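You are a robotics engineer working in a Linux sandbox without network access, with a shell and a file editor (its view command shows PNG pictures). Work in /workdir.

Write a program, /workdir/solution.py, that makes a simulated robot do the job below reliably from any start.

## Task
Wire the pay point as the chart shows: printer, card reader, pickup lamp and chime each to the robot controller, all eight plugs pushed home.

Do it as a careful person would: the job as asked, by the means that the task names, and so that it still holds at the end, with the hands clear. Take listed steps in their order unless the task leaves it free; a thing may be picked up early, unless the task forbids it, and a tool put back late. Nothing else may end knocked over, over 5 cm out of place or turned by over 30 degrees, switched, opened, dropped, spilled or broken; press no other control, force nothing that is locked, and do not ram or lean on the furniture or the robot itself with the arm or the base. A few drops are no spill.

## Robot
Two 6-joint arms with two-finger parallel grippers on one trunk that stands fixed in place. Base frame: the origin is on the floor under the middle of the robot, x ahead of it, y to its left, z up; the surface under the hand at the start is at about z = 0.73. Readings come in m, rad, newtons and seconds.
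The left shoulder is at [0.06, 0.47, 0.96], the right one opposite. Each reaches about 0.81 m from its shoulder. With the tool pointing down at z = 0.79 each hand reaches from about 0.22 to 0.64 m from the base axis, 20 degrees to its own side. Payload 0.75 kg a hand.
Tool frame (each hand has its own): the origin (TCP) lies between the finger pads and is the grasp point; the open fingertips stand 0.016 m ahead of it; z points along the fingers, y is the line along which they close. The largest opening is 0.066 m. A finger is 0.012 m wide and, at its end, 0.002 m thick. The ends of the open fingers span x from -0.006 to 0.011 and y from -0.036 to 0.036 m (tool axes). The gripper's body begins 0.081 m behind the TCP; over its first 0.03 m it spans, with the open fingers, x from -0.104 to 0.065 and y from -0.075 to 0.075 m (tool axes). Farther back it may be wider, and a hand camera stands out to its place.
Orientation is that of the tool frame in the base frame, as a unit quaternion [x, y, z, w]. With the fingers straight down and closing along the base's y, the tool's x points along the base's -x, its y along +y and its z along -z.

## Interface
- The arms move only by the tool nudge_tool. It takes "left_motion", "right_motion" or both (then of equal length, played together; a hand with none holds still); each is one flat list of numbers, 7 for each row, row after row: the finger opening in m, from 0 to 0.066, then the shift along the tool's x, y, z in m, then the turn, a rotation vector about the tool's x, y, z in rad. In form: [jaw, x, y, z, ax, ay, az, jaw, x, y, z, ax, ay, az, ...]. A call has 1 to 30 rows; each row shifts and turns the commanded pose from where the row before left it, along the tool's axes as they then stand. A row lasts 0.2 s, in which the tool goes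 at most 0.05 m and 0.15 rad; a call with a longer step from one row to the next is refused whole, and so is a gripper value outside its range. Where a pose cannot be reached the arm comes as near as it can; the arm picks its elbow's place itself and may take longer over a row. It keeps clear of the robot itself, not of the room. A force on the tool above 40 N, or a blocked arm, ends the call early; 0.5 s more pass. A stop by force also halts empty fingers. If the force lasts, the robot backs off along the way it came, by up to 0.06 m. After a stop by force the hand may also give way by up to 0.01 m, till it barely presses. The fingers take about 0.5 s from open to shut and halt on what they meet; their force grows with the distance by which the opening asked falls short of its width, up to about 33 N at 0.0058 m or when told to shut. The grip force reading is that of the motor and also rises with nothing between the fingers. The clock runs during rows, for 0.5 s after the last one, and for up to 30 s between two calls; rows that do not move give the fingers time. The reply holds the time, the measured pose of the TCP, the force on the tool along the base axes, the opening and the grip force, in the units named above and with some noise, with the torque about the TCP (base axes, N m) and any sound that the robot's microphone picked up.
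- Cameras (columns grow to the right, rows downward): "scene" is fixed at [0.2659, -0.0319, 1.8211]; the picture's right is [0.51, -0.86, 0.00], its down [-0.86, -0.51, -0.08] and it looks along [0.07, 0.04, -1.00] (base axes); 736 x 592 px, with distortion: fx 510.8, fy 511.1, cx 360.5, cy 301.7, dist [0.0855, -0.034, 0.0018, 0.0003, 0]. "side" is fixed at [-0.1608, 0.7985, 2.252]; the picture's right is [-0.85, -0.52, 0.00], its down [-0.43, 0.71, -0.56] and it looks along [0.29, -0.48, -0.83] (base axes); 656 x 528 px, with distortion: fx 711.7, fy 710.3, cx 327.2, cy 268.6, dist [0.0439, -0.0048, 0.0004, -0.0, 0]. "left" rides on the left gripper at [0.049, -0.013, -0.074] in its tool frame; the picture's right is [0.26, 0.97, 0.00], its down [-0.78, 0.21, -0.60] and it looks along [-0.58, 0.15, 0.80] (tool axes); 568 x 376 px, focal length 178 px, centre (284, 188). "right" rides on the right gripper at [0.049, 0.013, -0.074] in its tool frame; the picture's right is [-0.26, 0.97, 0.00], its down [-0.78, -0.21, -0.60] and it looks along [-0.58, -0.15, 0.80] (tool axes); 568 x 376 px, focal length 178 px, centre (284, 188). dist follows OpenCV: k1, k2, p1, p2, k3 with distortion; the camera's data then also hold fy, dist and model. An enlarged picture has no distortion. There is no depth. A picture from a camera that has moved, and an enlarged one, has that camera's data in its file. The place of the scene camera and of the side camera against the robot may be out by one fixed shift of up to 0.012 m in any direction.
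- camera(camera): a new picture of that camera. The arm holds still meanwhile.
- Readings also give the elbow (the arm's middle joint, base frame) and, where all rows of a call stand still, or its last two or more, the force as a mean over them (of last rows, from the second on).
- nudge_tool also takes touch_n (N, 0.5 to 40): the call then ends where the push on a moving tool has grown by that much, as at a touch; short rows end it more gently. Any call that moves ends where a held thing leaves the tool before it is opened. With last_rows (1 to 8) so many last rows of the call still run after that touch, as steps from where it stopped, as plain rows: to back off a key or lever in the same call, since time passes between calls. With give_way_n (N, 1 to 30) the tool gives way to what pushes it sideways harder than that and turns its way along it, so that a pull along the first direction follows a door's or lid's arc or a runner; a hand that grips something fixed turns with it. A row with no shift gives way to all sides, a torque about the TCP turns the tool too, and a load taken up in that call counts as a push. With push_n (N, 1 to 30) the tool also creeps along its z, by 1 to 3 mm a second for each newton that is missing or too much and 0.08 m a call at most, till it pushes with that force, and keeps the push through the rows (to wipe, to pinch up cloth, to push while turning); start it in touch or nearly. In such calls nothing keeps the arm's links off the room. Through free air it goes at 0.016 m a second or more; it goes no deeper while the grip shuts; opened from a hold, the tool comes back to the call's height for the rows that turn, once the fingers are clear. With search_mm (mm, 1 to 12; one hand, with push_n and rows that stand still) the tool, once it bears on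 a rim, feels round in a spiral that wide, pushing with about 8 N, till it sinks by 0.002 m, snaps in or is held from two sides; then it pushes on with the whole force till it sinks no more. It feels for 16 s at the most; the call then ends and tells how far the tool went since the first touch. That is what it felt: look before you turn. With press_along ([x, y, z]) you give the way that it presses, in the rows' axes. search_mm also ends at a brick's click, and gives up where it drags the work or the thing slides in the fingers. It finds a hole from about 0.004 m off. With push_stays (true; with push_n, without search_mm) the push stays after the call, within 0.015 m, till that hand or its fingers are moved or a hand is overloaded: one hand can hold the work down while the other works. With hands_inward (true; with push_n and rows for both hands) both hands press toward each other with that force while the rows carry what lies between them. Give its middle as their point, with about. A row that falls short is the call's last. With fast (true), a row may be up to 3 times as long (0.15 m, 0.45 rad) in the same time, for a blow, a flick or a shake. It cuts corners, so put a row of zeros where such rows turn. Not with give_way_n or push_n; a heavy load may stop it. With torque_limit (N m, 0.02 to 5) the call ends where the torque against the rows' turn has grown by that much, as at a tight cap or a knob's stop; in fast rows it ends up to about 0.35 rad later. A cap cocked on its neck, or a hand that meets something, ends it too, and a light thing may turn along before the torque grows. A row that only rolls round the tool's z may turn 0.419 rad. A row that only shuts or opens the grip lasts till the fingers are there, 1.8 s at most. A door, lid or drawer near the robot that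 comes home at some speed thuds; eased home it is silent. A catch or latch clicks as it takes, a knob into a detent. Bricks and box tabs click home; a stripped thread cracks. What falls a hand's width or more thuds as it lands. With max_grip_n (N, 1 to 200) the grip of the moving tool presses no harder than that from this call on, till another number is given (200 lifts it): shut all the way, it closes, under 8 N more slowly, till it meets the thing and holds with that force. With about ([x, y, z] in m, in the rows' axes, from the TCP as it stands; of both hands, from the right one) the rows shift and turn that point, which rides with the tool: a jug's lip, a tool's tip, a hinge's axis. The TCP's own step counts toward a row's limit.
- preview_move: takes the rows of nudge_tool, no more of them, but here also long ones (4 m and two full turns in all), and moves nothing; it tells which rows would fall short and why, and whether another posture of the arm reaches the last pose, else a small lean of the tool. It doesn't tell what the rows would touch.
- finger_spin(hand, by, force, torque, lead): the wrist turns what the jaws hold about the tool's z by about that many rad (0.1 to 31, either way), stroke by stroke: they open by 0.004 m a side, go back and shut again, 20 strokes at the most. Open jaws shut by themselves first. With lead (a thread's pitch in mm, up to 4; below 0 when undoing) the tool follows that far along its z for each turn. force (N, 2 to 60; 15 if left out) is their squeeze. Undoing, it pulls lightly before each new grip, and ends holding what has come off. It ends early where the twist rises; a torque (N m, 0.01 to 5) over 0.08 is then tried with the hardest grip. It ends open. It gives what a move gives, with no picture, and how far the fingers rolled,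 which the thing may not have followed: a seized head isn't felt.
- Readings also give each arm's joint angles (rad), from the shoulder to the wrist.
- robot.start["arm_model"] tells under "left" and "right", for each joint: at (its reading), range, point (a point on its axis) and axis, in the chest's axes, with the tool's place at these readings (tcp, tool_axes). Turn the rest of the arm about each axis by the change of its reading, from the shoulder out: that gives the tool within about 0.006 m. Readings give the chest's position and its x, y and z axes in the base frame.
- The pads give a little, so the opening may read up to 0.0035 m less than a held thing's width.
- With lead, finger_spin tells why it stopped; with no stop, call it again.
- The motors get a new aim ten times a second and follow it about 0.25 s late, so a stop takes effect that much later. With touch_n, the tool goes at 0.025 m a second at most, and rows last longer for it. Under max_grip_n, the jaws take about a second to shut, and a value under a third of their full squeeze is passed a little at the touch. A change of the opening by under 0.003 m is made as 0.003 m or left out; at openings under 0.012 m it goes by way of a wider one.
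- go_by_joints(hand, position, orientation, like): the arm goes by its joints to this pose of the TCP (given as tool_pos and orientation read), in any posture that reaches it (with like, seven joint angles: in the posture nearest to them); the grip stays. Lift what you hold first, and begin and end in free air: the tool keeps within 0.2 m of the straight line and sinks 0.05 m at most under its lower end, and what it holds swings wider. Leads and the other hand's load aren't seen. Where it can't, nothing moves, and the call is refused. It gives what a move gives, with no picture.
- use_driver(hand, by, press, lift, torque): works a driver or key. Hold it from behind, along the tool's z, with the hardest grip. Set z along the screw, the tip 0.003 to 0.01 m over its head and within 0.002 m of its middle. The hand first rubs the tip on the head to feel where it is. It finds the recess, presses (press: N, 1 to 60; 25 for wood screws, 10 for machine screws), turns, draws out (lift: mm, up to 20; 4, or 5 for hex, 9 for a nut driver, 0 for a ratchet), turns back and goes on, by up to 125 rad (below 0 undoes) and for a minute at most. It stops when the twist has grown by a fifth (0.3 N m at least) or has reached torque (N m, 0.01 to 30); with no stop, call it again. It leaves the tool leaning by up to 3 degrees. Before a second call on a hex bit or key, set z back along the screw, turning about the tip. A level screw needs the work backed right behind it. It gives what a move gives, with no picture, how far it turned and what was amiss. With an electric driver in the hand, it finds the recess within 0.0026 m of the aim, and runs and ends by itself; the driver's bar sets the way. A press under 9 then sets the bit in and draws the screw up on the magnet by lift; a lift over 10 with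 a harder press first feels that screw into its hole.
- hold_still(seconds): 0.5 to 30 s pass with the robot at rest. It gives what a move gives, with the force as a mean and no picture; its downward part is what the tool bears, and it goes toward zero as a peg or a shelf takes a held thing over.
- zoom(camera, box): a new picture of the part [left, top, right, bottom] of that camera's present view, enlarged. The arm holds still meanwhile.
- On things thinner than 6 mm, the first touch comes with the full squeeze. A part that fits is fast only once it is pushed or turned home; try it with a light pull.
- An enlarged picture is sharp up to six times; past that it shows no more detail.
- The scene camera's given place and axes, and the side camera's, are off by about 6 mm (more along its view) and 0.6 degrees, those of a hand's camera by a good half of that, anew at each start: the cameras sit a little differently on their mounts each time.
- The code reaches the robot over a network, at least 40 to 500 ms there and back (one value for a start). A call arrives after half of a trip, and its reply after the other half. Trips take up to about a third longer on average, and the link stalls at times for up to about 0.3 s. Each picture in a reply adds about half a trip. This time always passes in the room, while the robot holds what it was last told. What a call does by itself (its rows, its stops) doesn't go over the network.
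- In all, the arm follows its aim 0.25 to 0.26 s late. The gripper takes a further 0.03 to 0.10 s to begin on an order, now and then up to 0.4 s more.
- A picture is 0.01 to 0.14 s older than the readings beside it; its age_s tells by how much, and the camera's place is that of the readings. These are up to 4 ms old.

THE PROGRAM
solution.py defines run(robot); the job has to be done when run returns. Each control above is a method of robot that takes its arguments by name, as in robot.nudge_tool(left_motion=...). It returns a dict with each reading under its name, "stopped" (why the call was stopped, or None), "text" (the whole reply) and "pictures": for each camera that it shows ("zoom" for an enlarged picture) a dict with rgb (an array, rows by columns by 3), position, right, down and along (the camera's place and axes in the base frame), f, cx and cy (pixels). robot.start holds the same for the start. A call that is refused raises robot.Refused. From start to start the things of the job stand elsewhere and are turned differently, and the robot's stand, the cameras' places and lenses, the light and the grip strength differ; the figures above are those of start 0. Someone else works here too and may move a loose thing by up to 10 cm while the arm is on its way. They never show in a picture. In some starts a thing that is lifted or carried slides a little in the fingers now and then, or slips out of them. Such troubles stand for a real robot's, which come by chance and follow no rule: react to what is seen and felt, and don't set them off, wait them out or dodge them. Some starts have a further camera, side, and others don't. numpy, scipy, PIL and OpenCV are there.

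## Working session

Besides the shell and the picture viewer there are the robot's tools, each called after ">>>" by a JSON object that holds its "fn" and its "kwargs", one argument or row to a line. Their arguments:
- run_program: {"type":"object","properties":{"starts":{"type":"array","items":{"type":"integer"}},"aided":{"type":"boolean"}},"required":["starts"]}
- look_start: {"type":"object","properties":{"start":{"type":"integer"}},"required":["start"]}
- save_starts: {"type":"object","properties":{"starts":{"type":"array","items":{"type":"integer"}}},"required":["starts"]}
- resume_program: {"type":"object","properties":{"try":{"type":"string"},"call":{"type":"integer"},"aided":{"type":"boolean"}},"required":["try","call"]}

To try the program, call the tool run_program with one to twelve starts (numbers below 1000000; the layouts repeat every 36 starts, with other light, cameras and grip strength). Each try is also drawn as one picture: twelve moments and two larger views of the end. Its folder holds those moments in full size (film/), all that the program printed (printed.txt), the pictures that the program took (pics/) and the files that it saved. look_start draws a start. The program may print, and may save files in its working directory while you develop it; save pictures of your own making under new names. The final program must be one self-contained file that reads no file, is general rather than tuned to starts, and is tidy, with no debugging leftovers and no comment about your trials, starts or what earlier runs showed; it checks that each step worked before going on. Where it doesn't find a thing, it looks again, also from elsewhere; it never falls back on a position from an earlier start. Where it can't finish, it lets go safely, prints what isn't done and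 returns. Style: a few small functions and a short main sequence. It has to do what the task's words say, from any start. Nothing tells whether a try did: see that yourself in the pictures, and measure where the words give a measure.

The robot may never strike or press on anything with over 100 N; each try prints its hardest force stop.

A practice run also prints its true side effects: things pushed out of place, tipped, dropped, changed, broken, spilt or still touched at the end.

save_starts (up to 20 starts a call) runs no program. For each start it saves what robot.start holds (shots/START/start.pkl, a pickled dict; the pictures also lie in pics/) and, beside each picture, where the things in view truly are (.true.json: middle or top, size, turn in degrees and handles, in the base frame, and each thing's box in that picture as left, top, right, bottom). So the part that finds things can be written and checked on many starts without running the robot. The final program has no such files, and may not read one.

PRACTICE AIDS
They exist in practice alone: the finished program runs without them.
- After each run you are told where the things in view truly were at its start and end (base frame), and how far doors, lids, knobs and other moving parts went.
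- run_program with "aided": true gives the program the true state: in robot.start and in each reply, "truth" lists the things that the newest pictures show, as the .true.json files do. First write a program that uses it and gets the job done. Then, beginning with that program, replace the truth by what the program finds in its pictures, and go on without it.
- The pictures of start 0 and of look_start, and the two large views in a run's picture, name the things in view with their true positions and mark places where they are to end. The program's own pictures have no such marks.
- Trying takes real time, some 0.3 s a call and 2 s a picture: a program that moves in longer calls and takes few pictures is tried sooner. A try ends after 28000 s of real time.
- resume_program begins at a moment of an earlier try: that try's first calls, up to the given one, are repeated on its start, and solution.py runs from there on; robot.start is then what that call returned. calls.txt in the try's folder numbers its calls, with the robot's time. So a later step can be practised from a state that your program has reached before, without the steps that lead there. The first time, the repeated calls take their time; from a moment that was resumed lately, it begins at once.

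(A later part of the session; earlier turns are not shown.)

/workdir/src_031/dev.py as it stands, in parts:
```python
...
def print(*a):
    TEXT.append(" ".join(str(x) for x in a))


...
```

View /workdir/v/b.png

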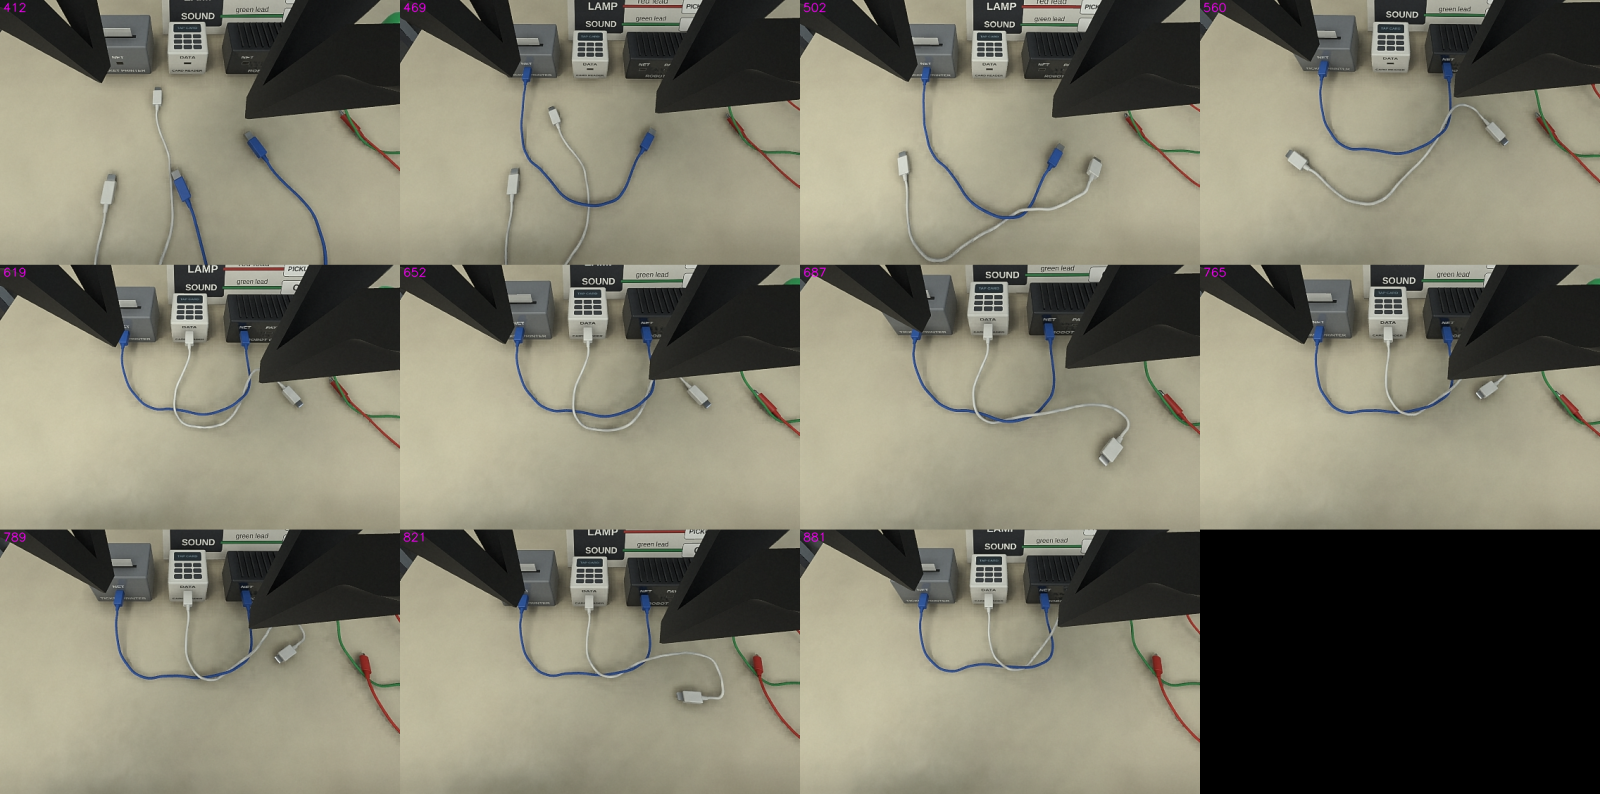

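View /workdir/v/a.png

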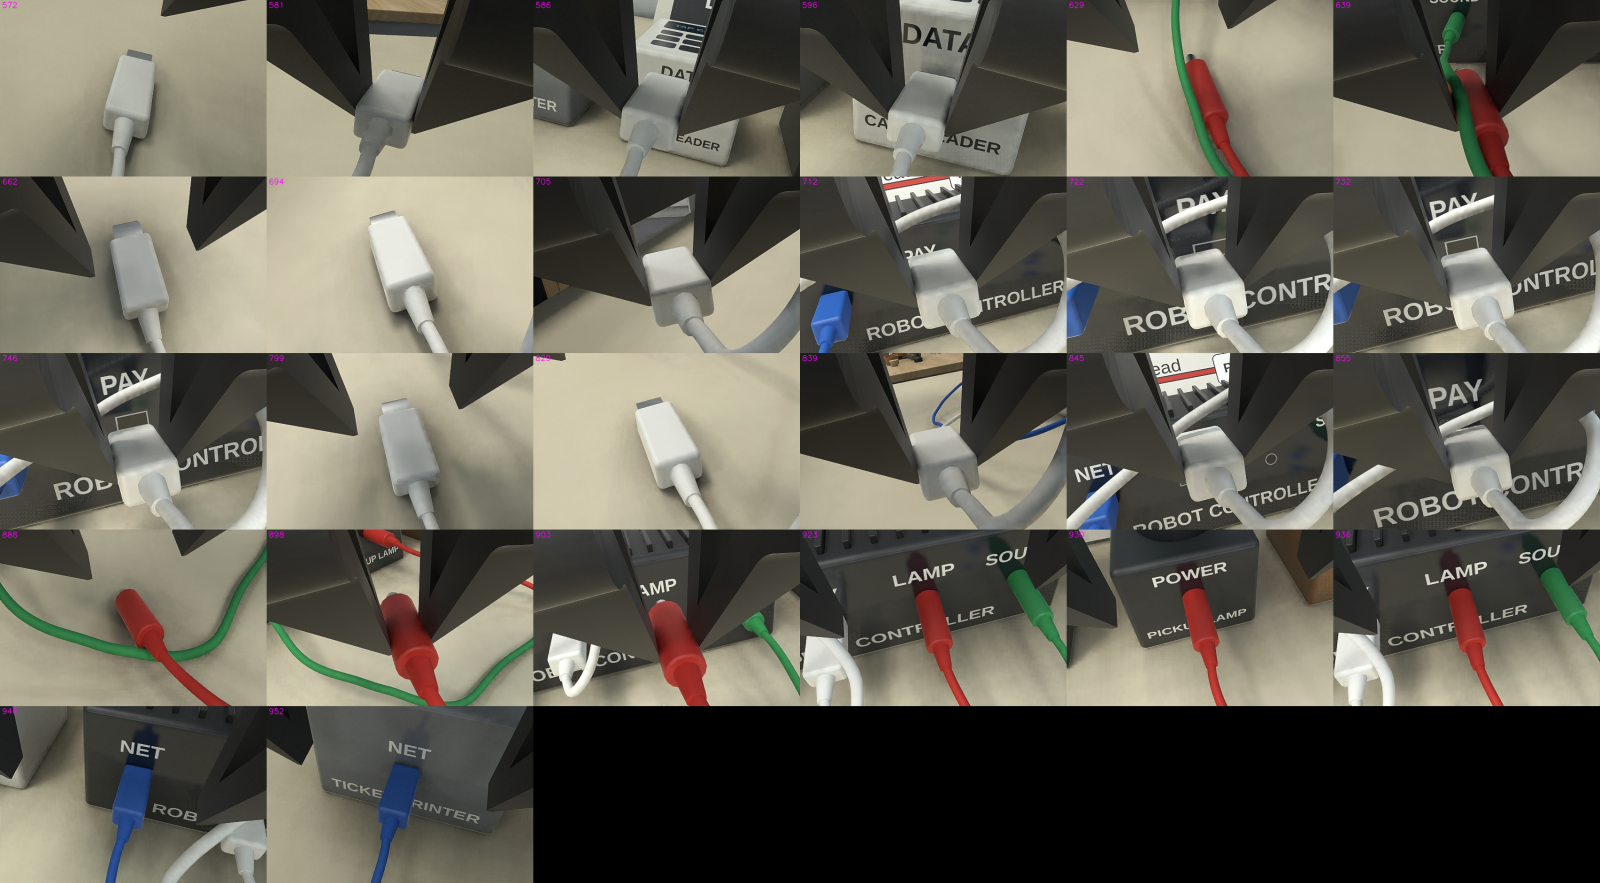

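```bash
cd /workdir && cat runs/033_start743/pics/855_zoom.json | head -c 600; echo; ls runs/033_start743/pics | grep png | sort -n | awk -F_ '$1>=828 && $1<=890' | tr '\n' ' '; echo; sed -n 770,835p runs/033_start743/calls.txt | tr '\n' ';'
```

```text
{"position": [0.4286, -0.0077, 0.8181], "right": [0.1827, 0.9718, 0.1489], "down": [0.2664, -0.1948, 0.944], "along": [0.9464, -0.1328, -0.2944], "f": 636.0, "cx": 267.9, "cy": 250.7, "age_s": 0.096}
828_zoom.png 829_zoom.png 831_zoom.png 832_zoom.png 839_zoom.png 840_zoom.png 844_zoom.png 845_zoom.png 849_zoom.png 855_zoom.png 873_zoom.png 874_zoom.png 877_zoom.png 879_zoom.png 881_zoom.png 883_zoom.png 887_zoom.png 888_zoom.png 890_zoom.png 
770 1776.7 s zoom;771 1777.5 s zoom;772 1779.7 s nudge_tool;773 1780.1 s zoom;774 1780.8 s zoom;775 1782.6 s nudge_tool;776 1784.1 s nudge_tool;777 1785.8 s nudge_tool;778 1787.7 s nudge_tool;779 1789.0 s nudge_tool;780 1791.7 s nudge_tool;781 1792.1 s zoom;782 1792.7 s zoom;783 1800.2 s nudge_tool;784 1807.0 s nudge_tool;785 1810.1 s nudge_tool;786 1810.5 s zoom;787 1811.2 s zoom;788 1813.3 s nudge_tool;789 1814.8 s nudge_tool;790 1816.3 s nudge_tool;791 1816.7 s zoom;792 1818.6 s nudge_tool;793 1819.9 s nudge_tool;794 1821.2 s nudge_tool;795 1822.8 s nudge_tool;796 1837.9 s nudge_tool;797 1838.3 s zoom;798 1842.1 s nudge_tool;799 1844.4 s nudge_tool;800 1846.7 s nudge_tool;801 1849.2 s nudge_tool;802 1851.7 s nudge_tool;803 1853.8 s nudge_tool;804 1856.5 s nudge_tool;805 1859.0 s nudge_tool;806 1863.3 s nudge_tool;807 1865.8 s nudge_tool;808 1867.7 s nudge_tool;809 1869.4 s nudge_tool;810 1871.1 s nudge_tool;811 1872.4 s nudge_tool;812 1876.9 s nudge_tool;813 1878.2 s nudge_tool;814 1878.6 s zoom;815 1879.3 s zoom;816 1884.1 s nudge_tool;817 1885.4 s nudge_tool;818 1885.8 s zoom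;819 1890.9 s nudge_tool;820 1891.3 s zoom;821 1897.5 s nudge_tool;822 1897.9 s zoom;823 1903.5 s nudge_tool;824 1903.9 s zoom;825 1912.9 s nudge_tool;826 1914.6 s nudge_tool;827 1916.3 s nudge_tool;828 1916.7 s zoom;829 1917.5 s zoom;830 1920.0 s nudge_tool;831 1920.4 s zoom;832 1921.0 s zoom;833 1922.6 s nudge_tool;834 1923.9 s nudge_tool;835 1925.6 s nudge_tool;
```

```bash
cd /workdir && cat > solution.py <<'E'
import numpy as np
from scipy.spatial.transform import Rotation


def run(robot):
    r = robot.start
    def show(tag, r):
        heard = [l for l in r["text"].splitlines() if "heard" in l]
        print(tag, np.round(r["right_tool_pos"], 4), np.round(r["right_ft_force"], 1), r["right_width"], r["stopped"], heard)
    show("begin", r)
    for way, count in ((1, 14), (-1, 24)):
        for i in range(count):
            along = Rotation.from_quat(r["right_orientation"]).inv().apply([way * 0.002, 0, 0])
            r = robot.nudge_tool(right_motion=[0, *along.tolist(), 0, 0, 0] + [0] * 14)
            show(f"{way} {i}", r)
            if way > 0 and r["right_ft_force"][0] < -26:
                break
E
```

```text
(no output)
```

>>> {"fn": "resume_program", "kwargs": {
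  "try": "033_start743",
  "call": 797
}}

```text
start 743: the program ran to its end; ended at 1893 s after 36 calls; force stops 0; side effects: pay white lead a is still touched; pay white lead is still touched; picture: runs/034_start743/film.png
truly, at the start (base frame, m): blue lead middle [0.362, -0.098, 0.733]; blue plug middle [0.501, -0.114, 0.737], turned -61.0 degrees; blue plug middle [0.421, 0.029, 0.737], turned -61.0 degrees; white lead middle [0.396, 0.306, 0.733]; white plug middle [0.484, 0.199, 0.736], turned -104.0 degrees; white plug middle [0.524, 0.358, 0.736], turned -104.0 degrees; red lead middle [0.493, -0.355, 0.733]; red plug middle [0.581, -0.444, 0.736], turned -107.0 degrees; green lead middle [0.319, -0.172, 0.734]; green plug middle [0.396, -0.055, 0.736], turned -68.0 degrees; green plug middle [0.455, -0.207, 0.736], turned -69.0 degrees; wiring chart middle [0.749, -0.014, 0.863], turned -90.0 degrees
truly, at the end (base frame, m): blue lead middle [0.431, 0.147, 0.752]; blue plug middle [0.526, 0.028, 0.772], turned -90.0 degrees; blue plug middle [0.526, 0.272, 0.772], turned -90.0 degrees; white lead middle [0.457, 0.044, 0.764]; white plug middle [0.497, -0.027, 0.763], turned 91.0 degrees; white plug middle [0.524, 0.14, 0.772], turned -90.0 degrees; red lead middle [0.372, -0.233, 0.744]; red plug middle [0.414, -0.163, 0.74], turned -117.0 degrees; red plug middle [0.525, -0.24, 0.772], turned -90.0 degrees; green lead middle [0.424, -0.239, 0.748]; green plug middle [0.527, -0.128, 0.772], turned -90.0 degrees; green plug middle [0.527, -0.365, 0.772], turned -90.0 degrees; wiring chart middle [0.749, -0.014, 0.863], turned -90.0 degrees
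begin [ 0.513  -0.018   0.7885] [-0.5 -1.7 -0.6] 0.016 None []
1 0 [ 0.513  -0.018   0.7886] [-2.8 -4.6 -0.5] 0.016 None []
1 1 [ 0.5132 -0.0179  0.7886] [-5.1 -6.5  1.1] 0.016 None []
1 2 [ 0.5134 -0.0178  0.7886] [-8.  -6.8  3. ] 0.016 None []
1 3 [ 0.5135 -0.0178  0.7886] [-12.8 -11.5   4.6] 0.016 None []
1 4 [ 0.5137 -0.0177  0.7884] [-14.5 -13.4   6.8] 0.016 None []
1 5 [ 0.5137 -0.0176  0.7884] [-17.  -14.3   7.1] 0.016 None []
1 6 [ 0.514  -0.0175  0.7884] [-19.6 -17.2   9.1] 0.016 None []
1 7 [ 0.5144 -0.0172  0.7881] [-21.6 -19.5  10.9] 0.016 None []
1 8 [ 0.5149 -0.0171  0.7876] [-25.  -22.2  12.1] 0.016 None []
1 9 [ 0.519  -0.017   0.7874] [-22.2 -19.   10.6] 0.016 None ['heard: snap']
1 10 [ 0.5192 -0.0169  0.7874] [-24.4 -20.9  11.2] 0.016 None []
1 11 [ 0.5195 -0.0168  0.7871] [-28.9 -23.9  13.8] 0.016 None []
-1 0 [ 0.5195 -0.0169  0.787 ] [-23.9 -20.1  13.3] 0.016 None []
-1 1 [ 0.5194 -0.0169  0.787 ] [-19.1 -14.3  12.4] 0.016 None []
-1 2 [ 0.5192 -0.0168  0.7871] [-17.8 -12.4  13.4] 0.016 None []
-1 3 [ 0.519  -0.0169  0.7871] [-14.7  -9.7  11.6] 0.016 None []
-1 4 [ 0.5189 -0.017   0.787 ] [-12.1  -8.4   9.8] 0.016 None []
-1 5 [ 0.5187 -0.0171  0.787 ] [-9.4 -5.9  8. ] 0.016 None []
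-1 6 [ 0.5187 -0.017   0.7866] [-7.1 -3.6  6.4] 0.016 None []
-1 7 [ 0.5185 -0.0171  0.7866] [-4.3 -2.2  5.5] 0.016 None []
-1 8 [ 0.5183 -0.0172  0.7865] [-0.9 -0.3  4. ] 0.016 None []
-1 9 [ 0.5179 -0.0176  0.7866] [1.7 2.  2.4] 0.016 None []
-1 10 [ 0.5177 -0.0177  0.7865] [3.7 4.8 0.6] 0.016 None []
-1 11 [ 0.5174 -0.0179  0.7865] [ 6.9  6.6 -0.2] 0.016 None []
-1 12 [ 0.5172 -0.0178  0.7865] [ 8.1  7.7 -1.6] 0.016 None []
-1 13 [ 0.5168 -0.0185  0.7863] [ 9.8  8.4 -2.3] 0.016 None []
-1 14 [ 0.5165 -0.0187  0.7862] [10.1  8.2 -2.5] 0.016 None []
-1 15 [ 0.5158 -0.0189  0.7862] [12.2 11.3 -3.1] 0.016 None []
-1 16 [ 0.5147 -0.0191  0.7861] [14.3 11.9 -3.8] 0.016 None []
-1 17 [ 0.5016 -0.018   0.7826] [ 2.2  3.2 -0.7] 0.016 None ['heard: pop']
-1 18 [ 0.5001 -0.0198  0.7799] [ 2.6  3.  -1.1] 0.016 None []
-1 19 [ 0.4979 -0.0199  0.7784] [ 2.9  4.2 -1.9] 0.016 None []
-1 20 [ 0.4962 -0.0204  0.7776] [ 2.5  3.8 -1.7] 0.016 None []
-1 21 [ 0.4941 -0.0205  0.7779] [ 3.3  4.2 -1.7] 0.016 None []
-1 22 [ 0.4921 -0.0204  0.7782] [ 2.7  3.2 -1. ] 0.016 None []
-1 23 [ 0.4899 -0.0205  0.7777] [ 2.6  3.7 -1.6] 0.016 None []
```

```bash
cd /workdir && cp final_032.py solution.py && md5sum solution.py runs/033_start743/solution.py && cat "$(ls -td runs/*/ | head -1)printed.txt"
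```

```text
7138101636eb6d93b4936b6e41f65f5b  solution.py
7138101636eb6d93b4936b6e41f65f5b  runs/033_start743/solution.py
begin [ 0.513  -0.018   0.7885] [-0.5 -1.7 -0.6] 0.016 None []
1 0 [ 0.513  -0.018   0.7886] [-2.8 -4.6 -0.5] 0.016 None []
1 1 [ 0.5132 -0.0179  0.7886] [-5.1 -6.5  1.1] 0.016 None []
1 2 [ 0.5134 -0.0178  0.7886] [-8.  -6.8  3. ] 0.016 None []
1 3 [ 0.5135 -0.0178  0.7886] [-12.8 -11.5   4.6] 0.016 None []
1 4 [ 0.5137 -0.0177  0.7884] [-14.5 -13.4   6.8] 0.016 None []
1 5 [ 0.5137 -0.0176  0.7884] [-17.  -14.3   7.1] 0.016 None []
1 6 [ 0.514  -0.0175  0.7884] [-19.6 -17.2   9.1] 0.016 None []
1 7 [ 0.5144 -0.0172  0.7881] [-21.6 -19.5  10.9] 0.016 None []
1 8 [ 0.5149 -0.0171  0.7876] [-25.  -22.2  12.1] 0.016 None []
1 9 [ 0.519  -0.017   0.7874] [-22.2 -19.   10.6] 0.016 None ['heard: snap']
1 10 [ 0.5192 -0.0169  0.7874] [-24.4 -20.9  11.2] 0.016 None []
1 11 [ 0.5195 -0.0168  0.7871] [-28.9 -23.9  13.8] 0.016 None []
-1 0 [ 0.5195 -0.0169  0.787 ] [-23.9 -20.1  13.3] 0.016 None []
-1 1 [ 0.5194 -0.0169  0.787 ] [-19.1 -14.3  12.4] 0.016 None []
-1 2 [ 0.5192 -0.0168  0.7871] [-17.8 -12.4  13.4] 0.016 None []
-1 3 [ 0.519  -0.0169  0.7871] [-14.7  -9.7  11.6] 0.016 None []
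-1 4 [ 0.5189 -0.017   0.787 ] [-12.1  -8.4   9.8] 0.016 None []
-1 5 [ 0.5187 -0.0171  0.787 ] [-9.4 -5.9  8. ] 0.016 None []
-1 6 [ 0.5187 -0.017   0.7866] [-7.1 -3.6  6.4] 0.016 None []
-1 7 [ 0.5185 -0.0171  0.7866] [-4.3 -2.2  5.5] 0.016 None []
-1 8 [ 0.5183 -0.0172  0.7865] [-0.9 -0.3  4. ] 0.016 None []
-1 9 [ 0.5179 -0.0176  0.7866] [1.7 2.  2.4] 0.016 None []
-1 10 [ 0.5177 -0.0177  0.7865] [3.7 4.8 0.6] 0.016 None []
-1 11 [ 0.5174 -0.0179  0.7865] [ 6.9  6.6 -0.2] 0.016 None []
-1 12 [ 0.5172 -0.0178  0.7865] [ 8.1  7.7 -1.6] 0.016 None []
-1 13 [ 0.5168 -0.0185  0.7863] [ 9.8  8.4 -2.3] 0.016 None []
-1 14 [ 0.5165 -0.0187  0.7862] [10.1  8.2 -2.5] 0.016 None []
-1 15 [ 0.5158 -0.0189  0.7862] [12.2 11.3 -3.1] 0.016 None []
-1 16 [ 0.5147 -0.0191  0.7861] [14.3 11.9 -3.8] 0.016 None []
-1 17 [ 0.5016 -0.018   0.7826] [ 2.2  3.2 -0.7] 0.016 None ['heard: pop']
-1 18 [ 0.5001 -0.0198  0.7799] [ 2.6  3.  -1.1] 0.016 None []
-1 19 [ 0.4979 -0.0199  0.7784] [ 2.9  4.2 -1.9] 0.016 None []
-1 20 [ 0.4962 -0.0204  0.7776] [ 2.5  3.8 -1.7] 0.016 None []
-1 21 [ 0.4941 -0.0205  0.7779] [ 3.3  4.2 -1.7] 0.016 None []
-1 22 [ 0.4921 -0.0204  0.7782] [ 2.7  3.2 -1. ] 0.016 None []
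-1 23 [ 0.4899 -0.0205  0.7777] [ 2.6  3.7 -1.6] 0.016 None []
```

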